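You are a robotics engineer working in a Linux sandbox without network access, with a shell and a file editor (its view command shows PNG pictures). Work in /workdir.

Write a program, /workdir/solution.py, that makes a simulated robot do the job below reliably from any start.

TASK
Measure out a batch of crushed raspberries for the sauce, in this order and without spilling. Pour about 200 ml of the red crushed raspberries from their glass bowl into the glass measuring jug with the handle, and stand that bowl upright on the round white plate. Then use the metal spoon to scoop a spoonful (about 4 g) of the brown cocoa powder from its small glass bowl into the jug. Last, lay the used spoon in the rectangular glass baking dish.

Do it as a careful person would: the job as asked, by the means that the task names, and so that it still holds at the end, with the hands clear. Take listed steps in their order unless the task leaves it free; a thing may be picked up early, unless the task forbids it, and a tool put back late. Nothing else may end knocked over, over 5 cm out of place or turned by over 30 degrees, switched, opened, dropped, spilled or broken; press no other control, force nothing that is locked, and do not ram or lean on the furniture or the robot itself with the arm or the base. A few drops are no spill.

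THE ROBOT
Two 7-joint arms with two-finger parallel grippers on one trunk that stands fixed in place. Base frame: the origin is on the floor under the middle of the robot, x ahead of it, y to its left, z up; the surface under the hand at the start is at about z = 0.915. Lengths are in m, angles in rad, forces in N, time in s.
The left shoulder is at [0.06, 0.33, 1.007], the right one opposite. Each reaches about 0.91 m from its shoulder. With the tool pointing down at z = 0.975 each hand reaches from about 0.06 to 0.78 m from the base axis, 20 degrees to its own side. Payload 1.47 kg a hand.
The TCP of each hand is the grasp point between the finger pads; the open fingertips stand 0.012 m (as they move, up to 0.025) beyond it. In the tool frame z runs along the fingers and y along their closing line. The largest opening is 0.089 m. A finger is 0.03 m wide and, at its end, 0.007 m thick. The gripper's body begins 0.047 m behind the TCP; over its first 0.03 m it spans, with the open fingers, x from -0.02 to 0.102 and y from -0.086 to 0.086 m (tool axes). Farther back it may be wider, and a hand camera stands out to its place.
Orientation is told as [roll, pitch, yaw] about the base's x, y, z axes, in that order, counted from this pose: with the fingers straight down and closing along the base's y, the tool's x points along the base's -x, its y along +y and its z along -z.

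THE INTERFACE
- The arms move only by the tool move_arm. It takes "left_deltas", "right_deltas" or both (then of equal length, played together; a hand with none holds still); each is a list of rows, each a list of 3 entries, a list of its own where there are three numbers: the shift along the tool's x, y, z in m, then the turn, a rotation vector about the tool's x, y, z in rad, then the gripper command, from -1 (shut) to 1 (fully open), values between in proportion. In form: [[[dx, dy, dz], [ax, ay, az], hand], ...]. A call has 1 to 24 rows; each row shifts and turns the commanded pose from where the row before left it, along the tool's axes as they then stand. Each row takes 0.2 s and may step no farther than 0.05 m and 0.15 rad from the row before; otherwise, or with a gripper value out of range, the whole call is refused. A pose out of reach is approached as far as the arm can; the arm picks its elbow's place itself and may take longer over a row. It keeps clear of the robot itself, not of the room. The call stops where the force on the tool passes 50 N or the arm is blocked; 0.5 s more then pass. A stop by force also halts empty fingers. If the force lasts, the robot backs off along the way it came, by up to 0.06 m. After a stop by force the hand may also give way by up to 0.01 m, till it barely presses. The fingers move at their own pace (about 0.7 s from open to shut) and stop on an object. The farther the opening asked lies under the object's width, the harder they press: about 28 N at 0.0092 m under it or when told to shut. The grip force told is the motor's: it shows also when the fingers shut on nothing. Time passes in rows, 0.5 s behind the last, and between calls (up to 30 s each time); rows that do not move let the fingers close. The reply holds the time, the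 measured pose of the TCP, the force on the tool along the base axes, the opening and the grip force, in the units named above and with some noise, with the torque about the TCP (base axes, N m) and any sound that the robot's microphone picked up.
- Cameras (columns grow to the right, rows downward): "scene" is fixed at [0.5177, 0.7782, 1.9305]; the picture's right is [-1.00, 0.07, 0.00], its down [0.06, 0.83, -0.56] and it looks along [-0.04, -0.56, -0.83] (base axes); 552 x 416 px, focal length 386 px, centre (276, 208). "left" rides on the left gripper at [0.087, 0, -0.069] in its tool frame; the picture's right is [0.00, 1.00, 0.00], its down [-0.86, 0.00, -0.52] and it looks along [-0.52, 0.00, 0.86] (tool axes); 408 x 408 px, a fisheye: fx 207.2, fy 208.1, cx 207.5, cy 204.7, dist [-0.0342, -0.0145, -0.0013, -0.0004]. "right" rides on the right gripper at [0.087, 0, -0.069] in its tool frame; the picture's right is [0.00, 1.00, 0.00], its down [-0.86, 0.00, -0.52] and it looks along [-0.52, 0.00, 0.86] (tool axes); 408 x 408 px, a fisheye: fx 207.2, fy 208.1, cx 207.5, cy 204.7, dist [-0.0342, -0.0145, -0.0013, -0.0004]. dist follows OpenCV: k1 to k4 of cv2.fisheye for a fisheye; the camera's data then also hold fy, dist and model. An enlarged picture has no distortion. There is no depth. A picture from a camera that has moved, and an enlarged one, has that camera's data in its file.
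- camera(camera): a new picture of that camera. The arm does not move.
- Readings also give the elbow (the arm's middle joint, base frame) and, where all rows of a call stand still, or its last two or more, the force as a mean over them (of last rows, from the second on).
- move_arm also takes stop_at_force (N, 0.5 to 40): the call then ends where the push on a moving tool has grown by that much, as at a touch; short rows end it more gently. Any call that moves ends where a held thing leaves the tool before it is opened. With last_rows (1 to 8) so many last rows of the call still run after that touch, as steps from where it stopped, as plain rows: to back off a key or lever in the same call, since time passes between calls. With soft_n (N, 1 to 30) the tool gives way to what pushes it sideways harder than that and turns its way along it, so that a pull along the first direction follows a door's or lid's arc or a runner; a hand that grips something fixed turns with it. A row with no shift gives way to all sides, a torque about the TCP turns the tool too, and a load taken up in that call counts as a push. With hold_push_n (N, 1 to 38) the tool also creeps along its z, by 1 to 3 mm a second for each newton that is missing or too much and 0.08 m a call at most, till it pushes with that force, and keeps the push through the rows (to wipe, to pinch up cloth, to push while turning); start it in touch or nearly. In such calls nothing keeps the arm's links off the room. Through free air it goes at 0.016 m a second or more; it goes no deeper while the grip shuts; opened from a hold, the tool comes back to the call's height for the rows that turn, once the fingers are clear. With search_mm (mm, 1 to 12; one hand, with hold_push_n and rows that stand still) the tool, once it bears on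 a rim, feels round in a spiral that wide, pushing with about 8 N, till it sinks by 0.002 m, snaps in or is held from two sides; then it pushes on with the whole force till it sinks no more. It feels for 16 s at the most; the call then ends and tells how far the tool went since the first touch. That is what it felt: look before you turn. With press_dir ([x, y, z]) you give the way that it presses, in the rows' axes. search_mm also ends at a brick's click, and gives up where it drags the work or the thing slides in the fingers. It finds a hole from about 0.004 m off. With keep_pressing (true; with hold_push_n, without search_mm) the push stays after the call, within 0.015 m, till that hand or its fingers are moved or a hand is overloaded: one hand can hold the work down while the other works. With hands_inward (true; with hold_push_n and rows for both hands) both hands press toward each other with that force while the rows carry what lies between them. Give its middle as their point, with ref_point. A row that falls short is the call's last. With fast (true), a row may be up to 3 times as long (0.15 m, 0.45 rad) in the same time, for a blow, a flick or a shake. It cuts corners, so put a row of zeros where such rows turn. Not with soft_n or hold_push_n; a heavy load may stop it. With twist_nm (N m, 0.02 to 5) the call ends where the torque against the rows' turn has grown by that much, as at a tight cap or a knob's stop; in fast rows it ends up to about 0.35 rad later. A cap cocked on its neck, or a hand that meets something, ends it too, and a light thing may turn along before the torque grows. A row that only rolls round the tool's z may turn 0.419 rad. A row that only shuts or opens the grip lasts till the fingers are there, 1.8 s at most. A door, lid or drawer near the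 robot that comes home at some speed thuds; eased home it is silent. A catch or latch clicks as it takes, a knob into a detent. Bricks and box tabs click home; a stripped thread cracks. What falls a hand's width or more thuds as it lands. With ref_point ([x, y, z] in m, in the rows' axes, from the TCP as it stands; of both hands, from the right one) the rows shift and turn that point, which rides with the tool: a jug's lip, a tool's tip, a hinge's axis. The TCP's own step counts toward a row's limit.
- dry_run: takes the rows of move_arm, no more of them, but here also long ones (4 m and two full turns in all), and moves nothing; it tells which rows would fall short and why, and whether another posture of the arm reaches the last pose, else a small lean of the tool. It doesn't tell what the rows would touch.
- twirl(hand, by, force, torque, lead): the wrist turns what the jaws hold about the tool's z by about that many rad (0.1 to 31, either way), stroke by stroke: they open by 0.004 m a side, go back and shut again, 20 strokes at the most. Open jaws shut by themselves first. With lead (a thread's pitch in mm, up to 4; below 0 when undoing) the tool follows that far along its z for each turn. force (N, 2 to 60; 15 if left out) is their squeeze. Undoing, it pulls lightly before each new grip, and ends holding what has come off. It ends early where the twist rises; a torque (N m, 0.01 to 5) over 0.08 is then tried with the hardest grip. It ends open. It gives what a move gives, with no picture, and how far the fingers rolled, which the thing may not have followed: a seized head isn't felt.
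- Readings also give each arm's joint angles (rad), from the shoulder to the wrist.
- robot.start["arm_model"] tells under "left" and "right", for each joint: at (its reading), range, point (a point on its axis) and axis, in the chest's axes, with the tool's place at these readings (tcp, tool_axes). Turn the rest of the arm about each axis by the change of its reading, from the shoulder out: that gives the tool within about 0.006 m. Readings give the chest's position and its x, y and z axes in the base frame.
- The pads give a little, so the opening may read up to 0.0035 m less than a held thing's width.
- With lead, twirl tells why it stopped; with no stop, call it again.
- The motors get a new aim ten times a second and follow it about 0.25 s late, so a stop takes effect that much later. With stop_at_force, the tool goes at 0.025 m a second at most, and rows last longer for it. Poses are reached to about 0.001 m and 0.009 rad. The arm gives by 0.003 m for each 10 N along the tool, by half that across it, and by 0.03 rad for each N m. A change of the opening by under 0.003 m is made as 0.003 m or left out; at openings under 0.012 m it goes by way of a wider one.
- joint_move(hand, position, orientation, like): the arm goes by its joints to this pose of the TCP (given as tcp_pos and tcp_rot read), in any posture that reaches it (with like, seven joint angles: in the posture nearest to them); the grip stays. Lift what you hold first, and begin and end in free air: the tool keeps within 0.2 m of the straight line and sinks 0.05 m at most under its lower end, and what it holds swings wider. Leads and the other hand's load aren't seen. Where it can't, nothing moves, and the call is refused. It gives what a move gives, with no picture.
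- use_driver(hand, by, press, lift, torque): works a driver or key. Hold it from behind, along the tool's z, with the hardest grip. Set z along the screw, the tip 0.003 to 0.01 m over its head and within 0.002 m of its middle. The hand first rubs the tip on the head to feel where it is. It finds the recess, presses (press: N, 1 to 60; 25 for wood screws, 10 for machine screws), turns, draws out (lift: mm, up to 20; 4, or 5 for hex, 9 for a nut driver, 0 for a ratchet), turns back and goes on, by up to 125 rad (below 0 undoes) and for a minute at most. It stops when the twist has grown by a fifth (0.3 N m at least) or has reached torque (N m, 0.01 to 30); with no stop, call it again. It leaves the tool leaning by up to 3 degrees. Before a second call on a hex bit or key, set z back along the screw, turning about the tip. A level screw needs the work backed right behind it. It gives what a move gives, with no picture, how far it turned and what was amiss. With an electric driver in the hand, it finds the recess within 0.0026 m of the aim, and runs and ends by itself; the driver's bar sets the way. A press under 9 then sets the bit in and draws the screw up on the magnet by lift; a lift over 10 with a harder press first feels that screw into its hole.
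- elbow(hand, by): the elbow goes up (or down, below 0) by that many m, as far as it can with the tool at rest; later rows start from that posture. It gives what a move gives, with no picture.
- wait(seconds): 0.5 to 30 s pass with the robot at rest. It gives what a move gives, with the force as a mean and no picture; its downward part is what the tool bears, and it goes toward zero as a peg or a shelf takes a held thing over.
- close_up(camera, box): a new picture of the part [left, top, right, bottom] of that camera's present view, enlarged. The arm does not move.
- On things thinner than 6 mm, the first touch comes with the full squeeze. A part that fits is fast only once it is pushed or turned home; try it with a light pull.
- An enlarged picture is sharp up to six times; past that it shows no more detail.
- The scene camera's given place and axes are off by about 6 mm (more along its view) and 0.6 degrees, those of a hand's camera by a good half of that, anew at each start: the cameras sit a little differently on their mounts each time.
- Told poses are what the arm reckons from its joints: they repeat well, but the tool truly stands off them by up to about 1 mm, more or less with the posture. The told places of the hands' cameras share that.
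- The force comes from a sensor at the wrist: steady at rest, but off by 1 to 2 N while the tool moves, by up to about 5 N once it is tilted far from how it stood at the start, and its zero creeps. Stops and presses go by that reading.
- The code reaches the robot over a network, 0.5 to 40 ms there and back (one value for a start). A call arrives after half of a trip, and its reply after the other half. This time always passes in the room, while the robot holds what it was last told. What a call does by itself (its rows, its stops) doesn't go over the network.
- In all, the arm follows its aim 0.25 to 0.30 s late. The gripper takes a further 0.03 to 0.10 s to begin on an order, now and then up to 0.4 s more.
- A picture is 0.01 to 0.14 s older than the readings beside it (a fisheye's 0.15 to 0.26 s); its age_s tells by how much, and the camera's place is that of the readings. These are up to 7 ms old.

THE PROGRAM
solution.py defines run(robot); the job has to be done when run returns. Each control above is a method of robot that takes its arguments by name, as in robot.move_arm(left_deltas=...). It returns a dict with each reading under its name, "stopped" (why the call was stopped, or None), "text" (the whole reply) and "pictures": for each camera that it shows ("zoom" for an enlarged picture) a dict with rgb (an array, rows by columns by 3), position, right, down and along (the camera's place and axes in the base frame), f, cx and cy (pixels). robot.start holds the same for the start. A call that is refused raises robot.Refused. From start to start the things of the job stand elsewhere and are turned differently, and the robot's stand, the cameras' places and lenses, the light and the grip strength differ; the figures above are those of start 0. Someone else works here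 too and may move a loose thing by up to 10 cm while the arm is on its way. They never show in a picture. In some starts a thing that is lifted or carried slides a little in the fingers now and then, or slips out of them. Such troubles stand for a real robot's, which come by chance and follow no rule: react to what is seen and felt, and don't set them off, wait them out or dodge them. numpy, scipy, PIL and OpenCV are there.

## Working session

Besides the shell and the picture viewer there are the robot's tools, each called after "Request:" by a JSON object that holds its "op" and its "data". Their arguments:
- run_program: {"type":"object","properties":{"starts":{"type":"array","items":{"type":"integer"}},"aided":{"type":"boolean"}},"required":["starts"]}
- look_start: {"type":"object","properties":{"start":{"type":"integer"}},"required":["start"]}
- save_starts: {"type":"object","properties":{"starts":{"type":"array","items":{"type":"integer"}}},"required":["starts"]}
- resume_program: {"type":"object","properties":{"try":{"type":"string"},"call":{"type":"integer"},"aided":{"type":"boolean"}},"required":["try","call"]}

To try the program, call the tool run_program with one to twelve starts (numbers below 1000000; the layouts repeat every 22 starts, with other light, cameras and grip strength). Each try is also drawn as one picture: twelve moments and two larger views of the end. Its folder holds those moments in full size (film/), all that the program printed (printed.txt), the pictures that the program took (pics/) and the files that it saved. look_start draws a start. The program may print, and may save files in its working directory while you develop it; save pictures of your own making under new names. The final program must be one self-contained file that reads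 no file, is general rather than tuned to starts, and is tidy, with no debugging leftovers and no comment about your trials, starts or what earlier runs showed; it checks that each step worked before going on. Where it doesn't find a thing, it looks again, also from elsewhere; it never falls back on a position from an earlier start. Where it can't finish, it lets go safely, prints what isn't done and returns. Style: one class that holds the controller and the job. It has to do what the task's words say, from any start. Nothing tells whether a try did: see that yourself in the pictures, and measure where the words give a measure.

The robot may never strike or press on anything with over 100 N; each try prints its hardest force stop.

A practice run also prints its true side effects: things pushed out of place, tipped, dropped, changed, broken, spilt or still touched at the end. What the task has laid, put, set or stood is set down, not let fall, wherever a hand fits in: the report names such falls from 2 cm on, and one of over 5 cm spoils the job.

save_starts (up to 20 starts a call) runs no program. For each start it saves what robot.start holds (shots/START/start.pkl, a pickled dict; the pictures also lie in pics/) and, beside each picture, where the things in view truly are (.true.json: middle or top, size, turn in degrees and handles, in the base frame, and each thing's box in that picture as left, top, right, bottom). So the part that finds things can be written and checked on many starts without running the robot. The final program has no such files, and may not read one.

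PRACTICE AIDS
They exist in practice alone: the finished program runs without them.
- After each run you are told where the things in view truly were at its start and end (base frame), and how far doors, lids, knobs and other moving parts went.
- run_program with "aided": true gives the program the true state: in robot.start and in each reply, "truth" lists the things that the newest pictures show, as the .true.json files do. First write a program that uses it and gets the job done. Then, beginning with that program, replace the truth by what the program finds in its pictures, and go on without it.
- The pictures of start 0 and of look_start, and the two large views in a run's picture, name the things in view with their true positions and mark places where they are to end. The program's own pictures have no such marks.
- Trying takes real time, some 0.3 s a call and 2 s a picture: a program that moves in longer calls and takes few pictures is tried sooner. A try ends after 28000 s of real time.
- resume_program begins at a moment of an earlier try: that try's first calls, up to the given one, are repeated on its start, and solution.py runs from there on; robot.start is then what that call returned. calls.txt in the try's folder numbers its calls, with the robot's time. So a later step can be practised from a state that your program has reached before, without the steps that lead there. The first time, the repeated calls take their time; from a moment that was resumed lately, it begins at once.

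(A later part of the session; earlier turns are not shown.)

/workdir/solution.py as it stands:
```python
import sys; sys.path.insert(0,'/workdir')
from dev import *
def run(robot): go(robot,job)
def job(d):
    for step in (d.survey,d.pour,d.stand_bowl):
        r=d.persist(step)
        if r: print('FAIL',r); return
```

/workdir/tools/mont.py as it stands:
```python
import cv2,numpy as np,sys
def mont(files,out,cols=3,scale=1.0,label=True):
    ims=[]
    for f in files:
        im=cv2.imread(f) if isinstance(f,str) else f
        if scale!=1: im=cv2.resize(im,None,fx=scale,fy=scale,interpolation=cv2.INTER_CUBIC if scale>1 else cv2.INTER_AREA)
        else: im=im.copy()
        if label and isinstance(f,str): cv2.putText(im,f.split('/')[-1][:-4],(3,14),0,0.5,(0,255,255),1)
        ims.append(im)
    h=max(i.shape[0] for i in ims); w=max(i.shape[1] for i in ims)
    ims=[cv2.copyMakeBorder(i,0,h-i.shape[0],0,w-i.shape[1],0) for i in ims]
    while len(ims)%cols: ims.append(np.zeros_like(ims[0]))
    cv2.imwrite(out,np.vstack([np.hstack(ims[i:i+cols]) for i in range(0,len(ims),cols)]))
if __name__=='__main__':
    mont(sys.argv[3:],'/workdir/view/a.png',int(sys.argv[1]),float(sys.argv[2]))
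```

```bash
cd /workdir && for s in 198 203 209; do echo == $s; cut -c1-190 runs/030_start$s/debug.txt; done
```

```text
== 198
[0] STEP survey
[43]   examine bowl 0.025 3.29 bowl:[-1, -3, 0] shift 4.0
[43]   examine cocoa 0.025 3.54 cocoa:[-2, -2, 0] shift 6.0
[43]   examine plate 0.025 3.19 plate:[-2, -2, 0] shift 2.0
[43]   examine jug 0.025 2.28 jug:[-1, -2, 0]y1 shift 2.0
[43]   examine lamp 0.025 2.84 lamp:[-7, -5, 0]y0 shift 0.0
[43]   examine dish 0.025 1.35 dish:[-1, -9, 0]y1 shift 8.0
[43]   examine dish 0.025 0.49 dish:[510, -676, 0]y-86 shift 3.0
[43]   examine spoon 0.025 1.25 spoon:[-2, 10, 0]y4 shift 10.0
[43] bowl:[-1, -3, 0] cocoa:[-2, -2, 0] plate:[-2, -2, 0] jug:[-1, -2, 0]y1 lamp:[-7, -5, 0]y0 dish:[-1, -9, 0]y1 spoon:[-2, 10, 0]y4
[43] STEP pour
[43]   contents bowl [333. 350. 350.] kept inf
[43] takers [(0.2, 'left', [-0.29, 0.0, -0.96], 2), (0.3, 'left', [-0.29, 0.0, -0.96], 2), (6.0, 'right', [-0.29, 0.0, -0.96], 1), (6.1, 'right', [-0.29, 0.0, -0.96], 1)] 0.9s
[43] pick bowl left tool z [-0.29  0.   -0.96] x [ 0. -1.  0.] yaw 60.0
[64]   examine bowl 0.12 1.79 bowl:[-4, -2, 0] shift 3.0
[65]   examine bowl 0.12 1.7 bowl:[-4, -2, 0] shift 0.0
[74]   picked bowl 0.008 28.0 err=[ 1.  -0.5 -0.5] tilt est 0.0 true 0
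[74] bring jug
[74]   in hand bowl err=[ 1.  -0.5 -0.5] tilt est 0.0 true 0 turned [-0.  0.  0.] w 0.008
[77]   examine jug 0.12 0.96 jug:[0, -7, 0]y6 shift 5.0
[77]   in hand bowl err=[-4.2 -7.4 -3.5] tilt est 2.0 true 0 turned [0.8 1.9 0. ] w 0.008
[77]   way 16
[80]   examine jug 0.12 1.16 jug:[0, -8, 0]y7 shift 1.0
[91]   in hand bowl err=[-0.6 -2.2 -9.3] tilt est 48.7 true 50 turned [ 0. -0.  0.] w 0.008
[91]   contents jug [154.] kept 188.0
[100]   in hand bowl err=[ 0.5 -1.5 -8.8] tilt est 53.7 true 55 turned [ 0. -0.  0.] w 0.0076
[100]   contents jug [203.] kept 143.0
[104]   poured 201 fill 344 kept 143
[104] STEP stand_bowl
[104] bring plate
[104]   in hand bowl err=[-3.6 -7.1 -3.5] tilt est 0.0 true 2 turned [ 0. -0.  0.] w 0.008
[109]   examine plate 0.12 1.03 plate:[0, -3, 0] shift 2.0
[109]   in hand bowl err=[-3.  -7.7 -3.1] tilt est 1.1 true 2 turned [ 1.1 -0.3 -0. ] w 0.008
[109]   in hand bowl err=[-3.  -7.7 -3.1] tilt est 1.1 true 2 turned [-0.  0. -0.] w 0.008
[109] TROUBLE RuntimeError('the bowl has slid in the fingers')
[109] RECOVER RuntimeError('the bowl has slid in the fingers')
[111] takers [(0.0, 'left', [-0.29, 0.0, -0.96], 1), (0.0, 'left', [-0.29, 0.0, -0.96], 1), (0.7, 'left', [-0.29, -0.21, -0.94], 1), (0.7, 'left', [-0.29, 0.21, -0.94], 1)] 0.4s
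[111]   spots 13 [[0.591, -0.204, 0.915, 0.033], [0.597, -0.273, 0.915, 0.032], [0.615, -0.312, 0.915, 0.03], [0.585, -0.24, 0.915, 0.023]]
[111] bring None
[111]   in hand bowl err=[-4.8 -7.2 -3.7] tilt est 1.5 true 2 turned [-0.  0. -0.] w 0.008
[119]   in hand bowl err=[-4.  -8.1  0.5] tilt est 0.0 true 2 turned [-0.  0. -0.] w 0.0076
[119]   way 8
[119] put bowl [ 0.591  -0.2041  0.915 ] 120.0
[125]    STOP move_arm stopped in row 8 (left hand): the force on the tool changed by as much as was asked; the commanded pose now lies on the row's line
[130]   put done bowl:[-3, -9, 0]
[138]   examine bowl 0.12 2.65 bowl:[-2, -2, 0] shift 7.0
[138] takers [(0.0, 'left', [-0.29, 0.0, -0.96], 1), (0.1, 'left', [-0.29, 0.0, -0.96], 1), (0.7, 'left', [-0.29, 0.21, -0.94], 1), (0.7, 'left', [-0.29, -0.21, -0.94], 1)] 0.3s
[138] pick bowl left tool z [-0.29  0.   -0.96] x [0. 1. 0.] yaw 120.0
[145]   examine bowl 0.12 1.87 bowl:[2, 0, 0] shift 4.0
[146]   examine bowl 0.12 1.87 bowl:[1, 0, 0] shift 1.0
[157]   picked bowl 0.0076 28.2 err=[ 0.1 -0.3 -0.5] tilt est 0.0 true 1
[157] bring plate
[157]   in hand bowl err=[-1.3 -4.  -2.3] tilt est 1.7 true 1 turned [0.4 1.7 0. ] w 0.0076
[162]   examine plate 0.12 2.2 plate:[0, -2, 0] shift 2.0
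[162]   in hand bowl err=[ 1.2 -4.2 -5.5] tilt est 2.7 true 1 turned [-0.9  2.6 -0. ] w 0.0076
[162]   in hand bowl err=[ 1.2 -4.2 -5.5] tilt est 2.7 true 1 turned [-0. -0. -0.] w 0.0076
[162] TROUBLE RuntimeError('the bowl has slid in the fingers')
[162] RECOVER RuntimeError('the bowl has slid in the fingers')
[163] takers [(0.0, 'left', [-0.29, 0.0, -0.96], 1), (0.1, 'left', [-0.29, 0.0, -0.96], 1), (0.7, 'left', [-0.29, 0.21, -0.94], 1), (0.7, 'left', [-0.29, -0.21, -0.94], 1)] 0.3s
[163]   spots 37 [[0.489, 0.186, 0.915, 0.077], [0.507, 0.153, 0.915, 0.059], [0.519, 0.207, 0.915, 0.054], [0.465, 0.213, 0.915, 0.05]]
[163] bring None
[163]   in hand bowl err=[ 0.1 -4.2 -3.8] tilt est 2.7 true 1 turned [-0. -0. -0.] w 0.0076
[170]   in hand bowl err=[ 0.1 -5.9 -4. ] tilt est 2.4 true 4 turned [-1.2 -2.  -0. ] w 0.0076
[170]   way 128
[170] put bowl [0.525  0.1204 0.915 ] 120.0
[176]    STOP move_arm stopped in row 10 (left hand): the force on the tool changed by as much as was asked; the commanded pose now lies on the row's lin
[181]   put done bowl:[2, -6, 0]
[185]   examine bowl 0.12 2.49 bowl:[-1, -4, 0] shift 4.0
[185] takers [(0.0, 'left', [-0.29, 0.0, -0.96], 1), (0.1, 'left', [-0.29, 0.0, -0.96], 1), (0.7, 'left', [-0.29, 0.21, -0.94], 1), (0.7, 'left', [-0.29, -0.21, -0.94], 1)] 0.3s
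[185] pick bowl left tool z [-0.29  0.   -0.96] x [0. 1. 0.] yaw 120.0
[192]   examine bowl 0.12 2.1 bowl:[2, 0, 0] shift 5.0
[193]   examine bowl 0.12 1.98 bowl:[2, 2, 0] shift 2.0
[202]   picked bowl 0.0068 27.5 err=[0.3 1.5 5.5] tilt est 0.0 true 3
[202] bring plate
[202]   in hand bowl err=[ 1.7 -0.8 -1.5] tilt est 1.0 true 3 turned [-0.9 -0.4  0. ] w 0.0068
[202] TROUBLE RuntimeError('the bowl has slid in the fingers')
[202] RECOVER RuntimeError('the bowl has slid in the fingers')
[203] takers [(0.0, 'left', [-0.29, 0.0, -0.96], 1), (0.1, 'left', [-0.29, 0.0, -0.96], 1), (0.7, 'left', [-0.29, 0.21, -0.94], 1), (0.7, 'left', [-0.29, -0.21, -0.94], 1)] 0.3s
[203]   spots 37 [[0.489, 0.186, 0.915, 0.077], [0.507, 0.153, 0.915, 0.059], [0.519, 0.207, 0.915, 0.054], [0.465, 0.213, 0.915, 0.05]]
[203] bring None
[203]   in hand bowl err=[ 1.5 -0.8 -3.3] tilt est 1.3 true 3 turned [ 0. -0. -0.] w 0.0068
[207]   in hand bowl err=[ 1.2 -3.3 -2.6] tilt est 3.1 true 4 turned [ 1.6  2.6 -0. ] w 0.0068
[207]   way 57
[207] put bowl [0.519  0.2074 0.915 ] 135.0
[213]    STOP move_arm stopped in row 8 (left hand): the force on the tool changed by as much as was asked; the commanded pose now lies on the row's line
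[216]   put done bowl:[2, -4, 0]
[220]   examine bowl 0.12 2.59 bowl:[-2, -4, 0] shift 3.0
[220] takers [(0.0, 'left', [-0.29, 0.0, -0.96], 1), (0.1, 'left', [-0.29, 0.0, -0.96], 1), (0.7, 'left', [-0.29, 0.21, -0.94], 1), (0.7, 'left', [-0.29, -0.21, -0.94], 1)] 0.3s
[220] pick bowl left tool z [-0.29  0.   -0.96] x [0. 1. 0.] yaw -135.0
[227]   travel left True [-0.82 -0.08  0.72  0.01  0.21 -0.04 -0.17]
[228]   examine bowl 0.12 2.16 bowl:[-3, 1, 0] shift 5.0
[229]   examine bowl 0.12 1.83 bowl:[-3, 1, 0] shift 1.0
[238]   picked bowl 0.0076 28.1 err=[-2.1  1.1 -0.5] tilt est 0.0 true 1
[238] bring plate
[238]   in hand bowl err=[-2.2 -1.9 -1.1] tilt est 2.8 true 1 turned [-1.   2.6 -0. ] w 0.0076
[243]   examine plate 0.12 2.14 plate:[-2, 0, 0] shift 3.0
[243]   in hand bowl err=[-2.5 -1.5 -2.3] tilt est 2.5 true 2 turned [-2.2  1.1 -0. ] w 0.0068
[243]   way 13
[243] put bowl [0.7559 0.1494 0.921 ] -165.0
[248]    STOP move_arm stopped in row 10 (left hand): the force on the tool changed by as much as was asked; the commanded pose now lies on the row's lin
[253]   put done bowl:[0, 0, 0]
[258]   examine bowl 0.12 2.63 bowl:[-1, -3, 0] shift 4.0
== 203
[0] STEP survey
[44]   examine bowl 0.025 3.14 bowl:[0, 2, 0] shift 2.0
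[44]   examine cocoa 0.025 3.27 cocoa:[1, 3, 0] shift 4.0
[44]   examine plate 0.025 2.64 plate:[-1, 3, 0] shift 6.0
[44]   examine jug 0.025 2.57 jug:[1, 2, 0]y-2 shift 2.0
[44]   examine lamp 0.025 2.62 lamp:[1, 2, 0]y8 shift 10.0
[44]   examine dish 0.025 1.52 dish:[0, 5, 0]y-2 shift 1.0
[44]   examine spoon 0.025 0.94 spoon:[0, 8, 0]y2 shift 6.0
[44] bowl:[0, 2, 0] cocoa:[1, 3, 0] plate:[-1, 3, 0] jug:[1, 2, 0]y-2 lamp:[1, 2, 0]y8 dish:[0, 5, 0]y-2 spoon:[0, 8, 0]y2
[44] STEP pour
[44]   contents bowl [360. 395. 384.] kept inf
[44] takers [(6.0, 'right', [-0.29, 0.0, -0.96], 1), (6.1, 'right', [-0.29, 0.0, -0.96], 1)] 0.6s
[44] pick bowl right tool z [-0.29  0.   -0.96] x [ 0. -1.  0.] yaw 150.0
[64]   travel right True [-0.96  0.06  1.02 -0.01 -0.11  0.04  0.08]
[65]   examine bowl 0.12 2.59 bowl:[1, 3, 0] shift 1.0
[66]   examine bowl 0.12 2.39 bowl:[2, -1, 0] shift 4.0
[75]   picked bowl 0.0044 26.9 err=[ 0.3 -1.3 -0.5] tilt est 0.0 true 1
[75] bring jug
[75]   in hand bowl err=[ 0.3 -1.3 -0.5] tilt est 0.0 true 1 turned [-0. -0.  0.] w 0.0044
[79]   examine jug 0.12 1.02 jug:[-1, 2, 0]y-3 shift 2.0
[79]   in hand bowl err=[-0.2 -1.  -0.5] tilt est 0.0 true 1 turned [-0. -0.  0.] w 0.0044
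[79]   way 20
[82]   examine jug 0.12 1.17 jug:[-2, 1, 0]y-1 shift 2.0
[93]   in hand bowl err=[-1.6  0.  -1.8] tilt est 45.4 true 45 turned [-0. -0.  0.] w 0.0044
[93]   contents jug [] kept 224.0
[101]   in hand bowl err=[1.3 3.5 0.7] tilt est 46.8 true 49 turned [-0.3  2.8  0. ] w 0.0044
[101]   contents jug [] kept 207.0
[109]   in hand bowl err=[1.8 2.6 1.4] tilt est 49.6 true 52 turned [-0.  0. -0.] w 0.0044
[109]   contents jug [199.] kept 180.0
[114]   poured 199 fill 379 kept 180
[114] STEP stand_bowl
[114] takers [(2.0, 'right', [-0.29, -0.21, -0.94], 1), (2.1, 'right', [-0.29, 0.21, -0.94], 1), (2.6, 'right', [-0.27, -0.37, -0.89], 1), (2.8, 'right', [-0.27, 0.37, -0.89], 1)] 0.4s
[114]   spots 20 [[0.636, 0.046, 0.915, 0.035], [0.63, -0.044, 0.915, 0.033], [0.633, -0.008, 0.915, 0.03], [0.489, -0.407, 0.915, 0.019]]
[114] bring None
[114]   in hand bowl err=[ 2.4  3.2 -0.5] tilt est 0.0 true 2 turned [-0.  0. -0.] w 0.0044
[119]   in hand bowl err=[-0.8  4.6  0.5] tilt est 0.0 true 2 turned [-0.  0. -0.] w 0.0044
[119]   way 11
[119] put bowl [0.6362 0.0456 0.915 ] 165.0
[125]    STOP move_arm stopped in row 9 (right hand): the force on the tool changed by as much as was asked; the commanded pose now lies on the row's lin
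[129]   put done bowl:[0, 4, 0]
[136]   examine bowl 0.12 2.99 bowl:[-1, 1, 0] shift 3.0
[136] takers [(2.0, 'right', [-0.29, -0.21, -0.94], 1), (2.1, 'right', [-0.29, 0.21, -0.94], 1), (2.7, 'right', [-0.27, -0.37, -0.89], 1), (2.8, 'right', [-0.27, 0.37, -0.89], 1)] 0.4s
[136] pick bowl right tool z [-0.29 -0.21 -0.94] x [ 0.06 -0.98  0.2 ] yaw 180.0
[149]   travel right True [-2.34 -0.36  2.25 -0.01  0.24  0.02 -0.16]
[150]   examine bowl 0.12 2.7 bowl:[2, 0, 0] shift 3.0
[151]   examine bowl 0.12 2.28 bowl:[3, 0, 0] shift 1.0
[161]   picked bowl 0.0088 27.9 err=[-0.8 -0.5  0.5] tilt est 0.0 true 1
[161] bring plate
[161]   in hand bowl err=[-0.8 -0.5  0.5] tilt est 0.0 true 1 turned [ 0.  0. -0.] w 0.0088
[163]   in hand bowl err=[-0.8 -0.5  0.5] tilt est 0.0 true 1 turned [ 0.  0. -0.] w 0.0088
[164]   in hand bowl err=[-0.8 -0.5  1.5] tilt est 0.0 true 1 turned [ 0.  0. -0.] w 0.0088
[165]   in hand bowl err=[-0.8 -0.5  1.5] tilt est 0.0 true 1 turned [ 0.  0. -0.] w 0.0088
[167]   in hand bowl err=[-0.8 -0.5  1.5] tilt est 0.0 true 1 turned [ 0.  0. -0.] w 0.0088
[168] TROUBLE RuntimeError('the bowl could not be brought to the plate')
[168] RECOVER RuntimeError('the bowl could not be brought to the plate')
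[169] takers [(2.0, 'right', [-0.29, -0.21, -0.94], 1), (2.1, 'right', [-0.29, 0.21, -0.94], 1), (2.7, 'right', [-0.27, -0.37, -0.89], 1), (2.8, 'right', [-0.27, 0.37, -0.89], 1)] 0.4s
[169]   spots 40 [[0.504, 0.01, 0.915, 0.079], [0.54, 0.013, 0.915, 0.076], [0.585, 0.01, 0.915, 0.075], [0.483, -0.02, 0.915, 0.056]]
[169] bring None
[169]   in hand bowl err=[ 0.5 -1.   0.5] tilt est 0.3 true 1 turned [ 0.  0. -0.] w 0.0088
[176]   in hand bowl err=[ 0.2 -0.4  0.5] tilt est 0.0 true 0 turned [ 0.  0. -0.] w 0.0088
[176]   way 136
[176] put bowl [0.6152 0.0306 0.915 ] -120.0
[182]    STOP move_arm stopped in row 9 (right hand): the force on the tool changed by as much as was asked; the commanded pose now lies on the row's lin
[187]   put done bowl:[1, 0, 0]
[196]   travel right True [-1.74  1.17  2.38  0.07 -0.51 -0.62  0.35]
[196]   examine bowl 0.12 2.73 bowl:[-2, 2, 0] shift 3.0
[196] takers [(2.1, 'right', [-0.29, -0.21, -0.94], 1), (2.2, 'right', [-0.29, 0.21, -0.94], 1), (2.7, 'right', [-0.27, -0.37, -0.89], 1), (2.9, 'right', [-0.27, 0.37, -0.89], 1)] 0.4s
[196] pick bowl right tool z [-0.29 -0.21 -0.94] x [ 0.06 -0.98  0.2 ] yaw 180.0
[209]   travel right True [-1.94 -0.29  1.84 -0.01  0.3   0.03 -0.2 ]
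[210]   examine bowl 0.12 2.34 bowl:[-1, 2, 0] shift 1.0
[211]   examine bowl 0.12 2.07 bowl:[2, -1, 0] shift 4.0
[222]   picked bowl 0.0063 27.6 err=[-1.1 -3.  -2.5] tilt est 0.0 true 2
[222] bring plate
[222]   in hand bowl err=[-1.9  2.2  0.5] tilt est 2.5 true 2 turned [0.4 2.4 0. ] w 0.0063
[223]   in hand bowl err=[-1.9  2.2  0.5] tilt est 2.5 true 2 turned [-0. -0. -0.] w 0.0063
[224]   in hand bowl err=[-1.9  1.2  0.5] tilt est 2.5 true 2 turned [-0. -0. -0.] w 0.0063
[226]   in hand bowl err=[-1.9  1.2  0.5] tilt est 2.5 true 2 turned [-0. -0. -0.] w 0.0063
[227]   in hand bowl err=[-1.9  1.2  0.5] tilt est 2.5 true 2 turned [-0. -0. -0.] w 0.0063
[229] TROUBLE RuntimeError('the bowl could not be brought to the plate')
[229] RECOVER RuntimeError('the bowl could not be brought to the plate')
[230] takers [(2.0, 'right', [-0.29, -0.21, -0.94], 1), (2.1, 'right', [-0.29, 0.21, -0.94], 1), (2.7, 'right', [-0.27, -0.37, -0.89], 1), (2.8, 'right', [-0.27, 0.37, -0.89], 1)] 0.4s
[230]   spots 40 [[0.504, 0.01, 0.915, 0.079], [0.54, 0.013, 0.915, 0.076], [0.585, 0.01, 0.915, 0.075], [0.483, -0.02, 0.915, 0.056]]
[230] bring None
[230]   in hand bowl err=[-0.9  1.6 -0.2] tilt est 2.2 true 2 turned [-0. -0. -0.] w 0.0063
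[237]   in hand bowl err=[-3.8 -0.4 -0.5] tilt est 0.0 true 0 turned [-0. -0. -0.] w 0.0063
[237]   way 136
[237] put bowl [0.6152 0.0306 0.915 ] -120.0
[243]    STOP move_arm stopped in row 9 (right hand): the force on the tool changed by as much as was asked; the commanded pose now lies on the row's lin
[248]   put done bowl:[-3, -1, 0]
[257]   travel right True [-1.75  1.15  2.38  0.06 -0.49 -0.61  0.33]
[257]   examine bowl 0.12 2.88 bowl:[-2, 2, 0] shift 3.0
[257] takers [(2.1, 'right', [-0.29, -0.21, -0.94], 1), (2.2, 'right', [-0.29, 0.21, -0.94], 1), (2.7, 'right', [-0.27, -0.37, -0.89], 1), (2.9, 'right', [-0.27, 0.37, -0.89], 1)] 0.4s
[257] pick bowl right tool z [-0.29 -0.21 -0.94] x [ 0.06 -0.98  0.2 ] yaw 180.0
[271]   travel right True [-1.96 -0.29  1.87 -0.    0.28  0.03 -0.19]
[271]   examine bowl 0.12 2.37 bowl:[-1, 2, 0] shift 1.0
[273]   examine bowl 0.12 2.14 bowl:[-1, 1, 0] shift 1.0
[282]   picked bowl 0.0084 27.9 err=[3.5 4.5 7.5] tilt est 0.0 true 4
[282] bring plate
[282]   in hand bowl err=[-1.1  2.4 -0.2] tilt est 3.5 true 4 turned [ 0.4 -3.5  0. ] w 0.0084
[286]   examine plate 0.12 1.28 plate:[0, 2, 0] shift 1.0
[286]   in hand bowl err=[-1.9  0.8  1.5] tilt est 0.0 true 2 turned [ 0. -0. -0.] w 0.0084
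[286]   way 205
[286] put bowl [ 0.841 -0.023  0.921] -165.0
[292]    STOP move_arm stopped in row 9 (right hand): the force on the tool changed by as much as was asked; the commanded pose now lies on the row's lin
[297]   put done bowl:[-3, 0, 0]
[305]   travel right True [-1.73  1.16  2.37  0.06 -0.5  -0.62  0.35]
[305]   examine bowl 0.12 2.93 bowl:[-2, 2, 0] shift 2.0
== 209
[0] STEP survey
[44]   examine bowl 0.025 3.03 bowl:[2, 1, 0] shift 6.0
[44]   examine cocoa 0.025 2.93 cocoa:[1, 1, 0] shift 4.0
[44]   examine plate 0.025 3.14 plate:[5, 1, 0] shift 1.0
[44]   examine jug 0.025 2.51 jug:[1, -1, 0]y-0 shift 3.0
[44]   examine lamp 0.025 1.92 lamp:[6, -5, 0]y8 shift 5.0
[44]   examine dish 0.025 1.61 dish:[-1, 5, 0]y1 shift 8.0
[44]   examine dish 0.025 0.54 dish:[453, -782, 0]y-8 shift 11.0
[44]   examine spoon 0.025 0.91 spoon:[4, -1, 0]y1 shift 2.0
[44] bowl:[2, 1, 0] cocoa:[1, 1, 0] plate:[5, 1, 0] jug:[1, -1, 0]y-0 lamp:[6, -5, 0]y8 dish:[-1, 5, 0]y1 spoon:[4, -1, 0]y1
[44] STEP pour
[44]   contents bowl [381. 374. 364.] kept inf
[44] takers [(6.0, 'right', [-0.29, 0.0, -0.96], 1), (6.1, 'right', [-0.29, 0.0, -0.96], 1), (7.0, 'left', [-0.29, 0.0, -0.96], 1), (7.0, 'left', [-0.29, 0.0, -0.96], 1)] 0.6s
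[44] pick bowl right tool z [-0.29  0.   -0.96] x [ 0. -1.  0.] yaw 165.0
[66]   examine bowl 0.12 2.34 bowl:[1, -2, 0] shift 4.0
[68]   examine bowl 0.12 2.26 bowl:[3, -3, 0] shift 2.0
[77]   picked bowl 0.0051 27.3 err=[-1.2 -2.8 -0.5] tilt est 0.0 true 0
[77] bring jug
[77]   in hand bowl err=[-1.2 -2.8 -0.5] tilt est 0.0 true 0 turned [-0.  0. -0.] w 0.0051
[81]   examine jug 0.12 1.28 jug:[4, 0, 0]y-1 shift 3.0
[81]   in hand bowl err=[-3.5 -1.3 -0.5] tilt est 0.0 true 0 turned [-0.  0. -0.] w 0.0051
[81]   way 21
[84]   examine jug 0.12 1.38 jug:[4, -1, 0]y2 shift 1.0
[95]   in hand bowl err=[-0.9  0.8 -0.7] tilt est 43.5 true 46 turned [ 0.7  2.5 -0. ] w 0.0051
[95]   contents jug [] kept 247.0
[104]   in hand bowl err=[-0.3  0.9 -1.1] tilt est 50.4 true 53 turned [-0. -0.  0.] w 0.0047
[104]   contents jug [] kept 173.0
[108]   poured 200 fill 373 kept 173
[108] STEP stand_bowl
[108] takers [(11.0, 'right', [-0.2, 0.72, -0.66], 1), (11.4, 'right', [-0.2, -0.72, -0.66], 1)] 0.8s
[108]   spots 5 [[0.768, 0.136, 0.915, 0.019], [0.705, -0.047, 0.915, 0.014], [0.801, 0.154, 0.915, 0.012], [0.699, -0.458, 0.915, 0.004]]
[108] bring None
[108]   in hand bowl err=[-1.2  0.8 -1.5] tilt est 0.0 true 2 turned [-0. -0.  0.] w 0.0051
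[117]   in hand bowl err=[0.6 0.3 0.8] tilt est 2.4 true 3 turned [ 0.1 -2.4 -0. ] w 0.0051
[117]   way 56
[117] put bowl [ 0.6994 -0.4577  0.915 ] 120.0
[122]    STOP move_arm stopped in row 8 (right hand): the force on the tool changed by as much as was asked; the commanded pose now lies on the row's lin
[126]   put done bowl:[1, 0, 0]
[132]   examine bowl 0.12 2.84 bowl:[2, -1, 0] shift 2.0
[132] takers [(11.0, 'right', [-0.2, 0.72, -0.66], 1), (11.4, 'right', [-0.2, -0.72, -0.66], 1)] 0.8s
[132] pick bowl right tool z [-0.2   0.72 -0.66] x [0.21 0.69 0.69] yaw 180.0
[143]   examine bowl 0.12 2.55 bowl:[2, -1, 0] shift 1.0
[144]   examine bowl 0.12 2.22 bowl:[1, -1, 0] shift 0.0
[154]   picked bowl 0.0101 27.8 err=[ 0.3  1.6 -0.5] tilt est 0.0 true 2
[154] bring plate
[154]   in hand bowl err=[ 0.3  1.6 -0.5] tilt est 0.0 true 2 turned [-0.  0.  0.] w 0.0101
[155]   in hand bowl err=[ 0.3  2.6 -0.5] tilt est 0.0 true 2 turned [-0.  0.  0.] w 0.0101
[157]   in hand bowl err=[ 0.3  2.6 -0.5] tilt est 0.0 true 2 turned [-0.  0.  0.] w 0.0101
[158]   in hand bowl err=[ 0.3  2.6 -0.5] tilt est 0.0 true 2 turned [-0.  0.  0.] w 0.0101
[159]   in hand bowl err=[ 0.3  2.6 -0.5] tilt est 0.0 true 2 turned [-0.  0.  0.] w 0.0101
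[160] TROUBLE RuntimeError('the bowl could not be brought to the plate')
[160] RECOVER RuntimeError('the bowl could not be brought to the plate')
[161] takers [(11.0, 'right', [-0.2, 0.72, -0.66], 1), (11.5, 'right', [-0.2, -0.72, -0.66], 1)] 0.8s
[161]   spots 28 [[0.654, 0.061, 0.915, 0.074], [0.618, 0.067, 0.915, 0.061], [0.684, 0.082, 0.915, 0.057], [0.669, 0.028, 0.915, 0.055]]
[161] bring None
[161]   in hand bowl err=[-0.2  1.2 -1. ] tilt est 0.3 true 2 turned [-0.  0.  0.] w 0.0101
[170]   in hand bowl err=[-1.6  1.3 -0.5] tilt est 0.0 true 1 turned [-0.  0.  0.] w 0.0101
[170]   way 137
[170] put bowl [0.7144 0.1033 0.915 ] -105.0
[176]    STOP move_arm stopped in row 8 (right hand): the force on the tool changed by as much as was asked; the commanded pose now lies on the row's lin
[179]   put done bowl:[-2, 0, 0]
[188]   examine bowl 0.12 3.05 bowl:[4, 2, 0] shift 6.0
[188] takers [(11.0, 'right', [-0.2, 0.72, -0.66], 1), (11.4, 'right', [-0.2, -0.72, -0.66], 1)] 0.7s
[188] pick bowl right tool z [-0.2   0.72 -0.66] x [0.21 0.69 0.69] yaw -105.0
[202]   examine bowl 0.12 2.37 bowl:[0, 1, 0] shift 4.0
[204]   examine bowl 0.12 2.2 bowl:[-1, 2, 0] shift 1.0
[214]   picked bowl 0.0101 28.0 err=[-1.6 -1.  -1.5] tilt est 0.0 true 2
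[214] bring plate
[214]   in hand bowl err=[-1.6 -1.  -1.5] tilt est 0.0 true 2 turned [-0.  0. -0.] w 0.0101
[216]   examine plate 0.12 2.13 plate:[7, 1, 0] shift 2.0
[216]   in hand bowl err=[-1.1 -0.  -1.5] tilt est 0.0 true 2 turned [-0.  0. -0.] w 0.0101
[216]   way 184
[216] put bowl [ 0.8972 -0.0255  0.921 ] -120.0
[222]    STOP move_arm stopped in row 9 (right hand): the force on the tool changed by as much as was asked; the commanded pose now lies on the row's lin
[227]   put done bowl:[-1, 0, 0]
[235]   examine bowl 0.12 3.05 bowl:[4, 2, 0] shift 6.0
```

View /workdir/runs/030_start209/film.png

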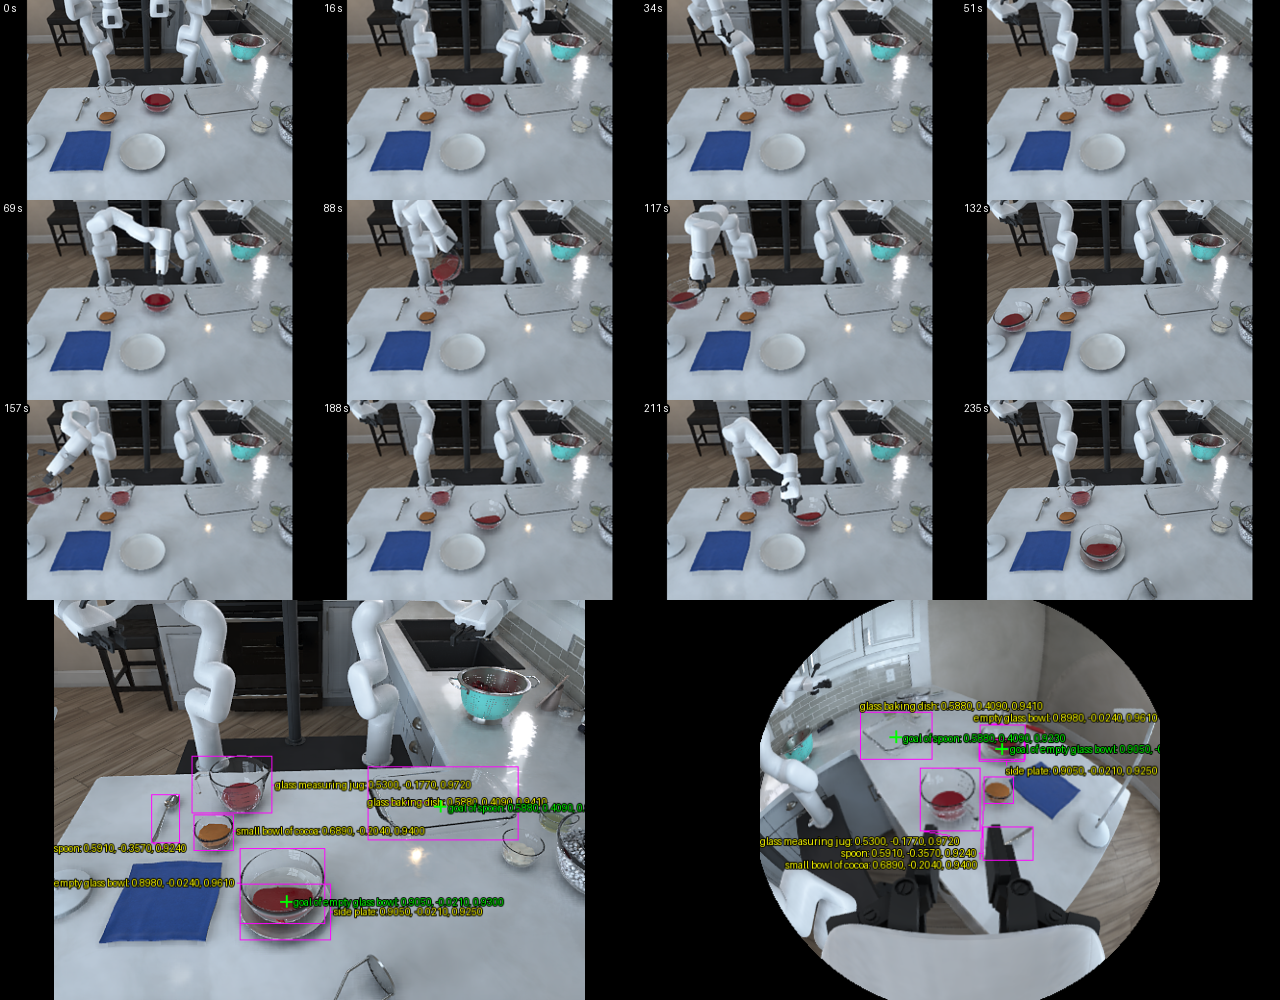

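```bash
cd /workdir && ls -la runs/030_start198 | head -20 && cat tools/data.py | head -40 && python -c "
import pickle
m=pickle.load(open('shots/0/start.pkl','rb'))['arm_model']
print(m['right']['range'])
"; cat tools/show.py
```

```text
total 88040
drwxr-xr-x  4 agent agent     4096 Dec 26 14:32 .
drwxr-xr-x 85 agent agent     4096 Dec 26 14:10 ..
-rw-r--r--  1 agent agent     4992 Jan  1  1970 calls.txt
-rw-r--r--  1 agent agent     7383 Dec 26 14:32 debug.txt
drwxr-xr-x  2 agent agent     4096 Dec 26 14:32 film
-rw-r--r--  1 agent agent  1286960 Jan  1  1970 film.png
-rw-r--r--  1 agent agent 88815538 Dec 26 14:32 log.pkl
drwxr-xr-x  2 agent agent    12288 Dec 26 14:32 pics
-rw-r--r--  1 agent agent        0 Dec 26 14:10 printed.txt
-rw-r--r--  1 agent agent      214 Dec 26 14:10 solution.py
import sys,pickle,json,glob
sys.path.insert(0,'/workdir'); sys.path.insert(0,'/workdir/tools')
from dev import *
from mont import mont
NAMES=dict(bowl='empty glass bowl',jug='glass measuring jug',cocoa='small bowl of cocoa',plate='side plate',dish='glass baking dish',spoon='spoon')
def tposes(tr):
    o={}
    for k,n in NAMES.items():
        t=tr.get(n)
        if t is None or 'foot_top_z' not in t: continue
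        c=np.array(t['centre']); a=np.radians(t['yaw'])
        if k!='spoon': c[2]=t['foot_top_z'][0]
        if k=='jug': c=c+heading(a)*0.027
        o[k]=pose(c,turn(UP,a))
    return o
def log(run): return pickle.load(open(f'/workdir/runs/{run}/log.pkl','rb'))
def shot(n):
    f=Fake(n); tr={t['name']:t for t in f.start['truth'] if 'foot_top_z' in t}
    return f.start,tposes(tr)
def ortho(pic,T,z,hx,hy,res):
    x,y=np.meshgrid(np.arange(-hx,hx,res),-np.arange(-hy,hy,res))
    u=project(pic,moved(T,np.stack([x,y,z+0*x],-1).reshape(-1,3))).reshape(x.shape+(2,)).astype(np.float32)
    return cv2.remap(pic['rgb'],u[...,0],u[...,1],cv2.INTER_LINEAR)
def bgr(im): return np.ascontiguousarray(im[...,::-1])
def draw(pic,outl,im=None,s=3,col=(0,255,0)):
    if im is None: im=cv2.resize(bgr(pic['rgb']),None,fx=s,fy=s,interpolation=cv2.INTER_CUBIC)
    for a in np.clip(project(pic,outl).mean(1),-99,2000): cv2.circle(im,tuple(int(v) for v in (a*s-0.5)*16),16,col,-1,cv2.LINE_AA,4)
    return im
def toolof(st,h): return Cook.tool(type('x',(),dict(now=st))(),h)
def mount(p,T,spread=[.002,.002,.003]+[.004]*3):
    C=camera_pose(p)
    shape=lambda c: placed(C@np.linalg.inv(nudge(c))@np.linalg.inv(C)@T,FINGER_EDGES)
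    return fit([p],shape,spread,blur=0)
def corrected(p,c):
    C=camera_pose(p)@nudge(c); return dict(p,position=C[:3,3],right=C[:3,0],down=C[:3,1],along=C[:3,2])
[[-3.05433, 3.05433], [-2.02458, 2.05949], [-3.05433, 3.05433], [-0.05236, 3.15905], [-3.05433, 3.05433], [-1.65806, 3.10669], [-3.05433, 3.05433]]
import sys,pickle,cv2,numpy as np
sys.path.insert(0,'/workdir/tools'); from mont import mont
run,cols,scale=sys.argv[1],int(sys.argv[2]),float(sys.argv[3]); tags=sys.argv[4:]
L=pickle.load(open(f'/workdir/runs/{run}/log.pkl','rb'))
ims=[]
for i,e in enumerate(L):
    if not tags or any(e['tag']==t or (t.endswith('*') and e['tag'].startswith(t[:-1])) or t==str(i) for t in tags):
        im=np.ascontiguousarray(e['pic']['rgb'][...,::-1]); cv2.putText(im,f"{i} {e['tag']} {e['cam']}",(3,16),0,0.6,(0,255,255),2); ims.append(im)
print(len(L),len(ims),[i.shape for i in ims][:6])
mont(ims,'/workdir/view/a.png',cols,scale)
```

```bash
cd /workdir && ls -ld --time-style=full-iso runs/02[5-9]* runs/030* | awk '{print $7,$9}' | cut -c1-8,19- ; for s in 198 203 209; do ls runs/030_start$s/pics/*.png | wc -l; done; ls -l --time-style=full-iso runs/030*/debug.txt runs/030*/solution.py; du -sh runs; df -h /workdir | tail -1; awk '{print $2,$3}' runs/030_start209/calls.txt | head -5; head -5 runs/030_start209/calls.txt
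```

```text
12:14:51 runs/025_start132
12:14:54 runs/025_start133
12:15:26 runs/025_start136
12:14:46 runs/025_start137
12:15:03 runs/025_start164
12:50:36 runs/026_start0
12:51:40 runs/026_start8
13:23:23 runs/027_start198
13:32:57 runs/027_start199
13:33:24 runs/027_start200
13:34:08 runs/027_start201
13:33:11 runs/027_start202
13:33:15 runs/027_start203
13:33:52 runs/027_start204
13:33:49 runs/027_start205
13:32:31 runs/027_start206
13:52:29 runs/028_start199
13:52:50 runs/028_start200
13:52:24 runs/028_start201
13:53:25 runs/028_start202
13:53:37 runs/028_start203
13:52:08 runs/028_start204
13:58:48 runs/028_start205
13:53:39 runs/028_start206
14:02:58 runs/029_start206
14:32:30 runs/030_start198
14:36:48 runs/030_start203
14:30:28 runs/030_start209
160
165
130
-rw-r--r-- 1 agent agent 7383 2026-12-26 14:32:07.063931214 +0000 runs/030_start198/debug.txt
-rw-r--r-- 1 agent agent  214 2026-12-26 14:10:25.660456140 +0000 runs/030_start198/solution.py
-rw-r--r-- 1 agent agent 7871 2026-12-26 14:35:45.527921881 +0000 runs/030_start203/debug.txt
-rw-r--r-- 1 agent agent  214 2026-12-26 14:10:27.555300342 +0000 runs/030_start203/solution.py
-rw-r--r-- 1 agent agent 5168 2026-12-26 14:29:33.023937795 +0000 runs/030_start209/debug.txt
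-rw-r--r-- 1 agent agent  214 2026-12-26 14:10:25.791694267 +0000 runs/030_start209/solution.py
2.2G	runs
/dev/vda        252G  3.8G   78G   5% /
5.5 s
8.4 s
10.1 s
11.0 s
11.0 s
1 5.5 s move_arm
2 8.4 s move_arm
3 10.1 s elbow
4 11.0 s move_arm
5 11.0 s camera
```

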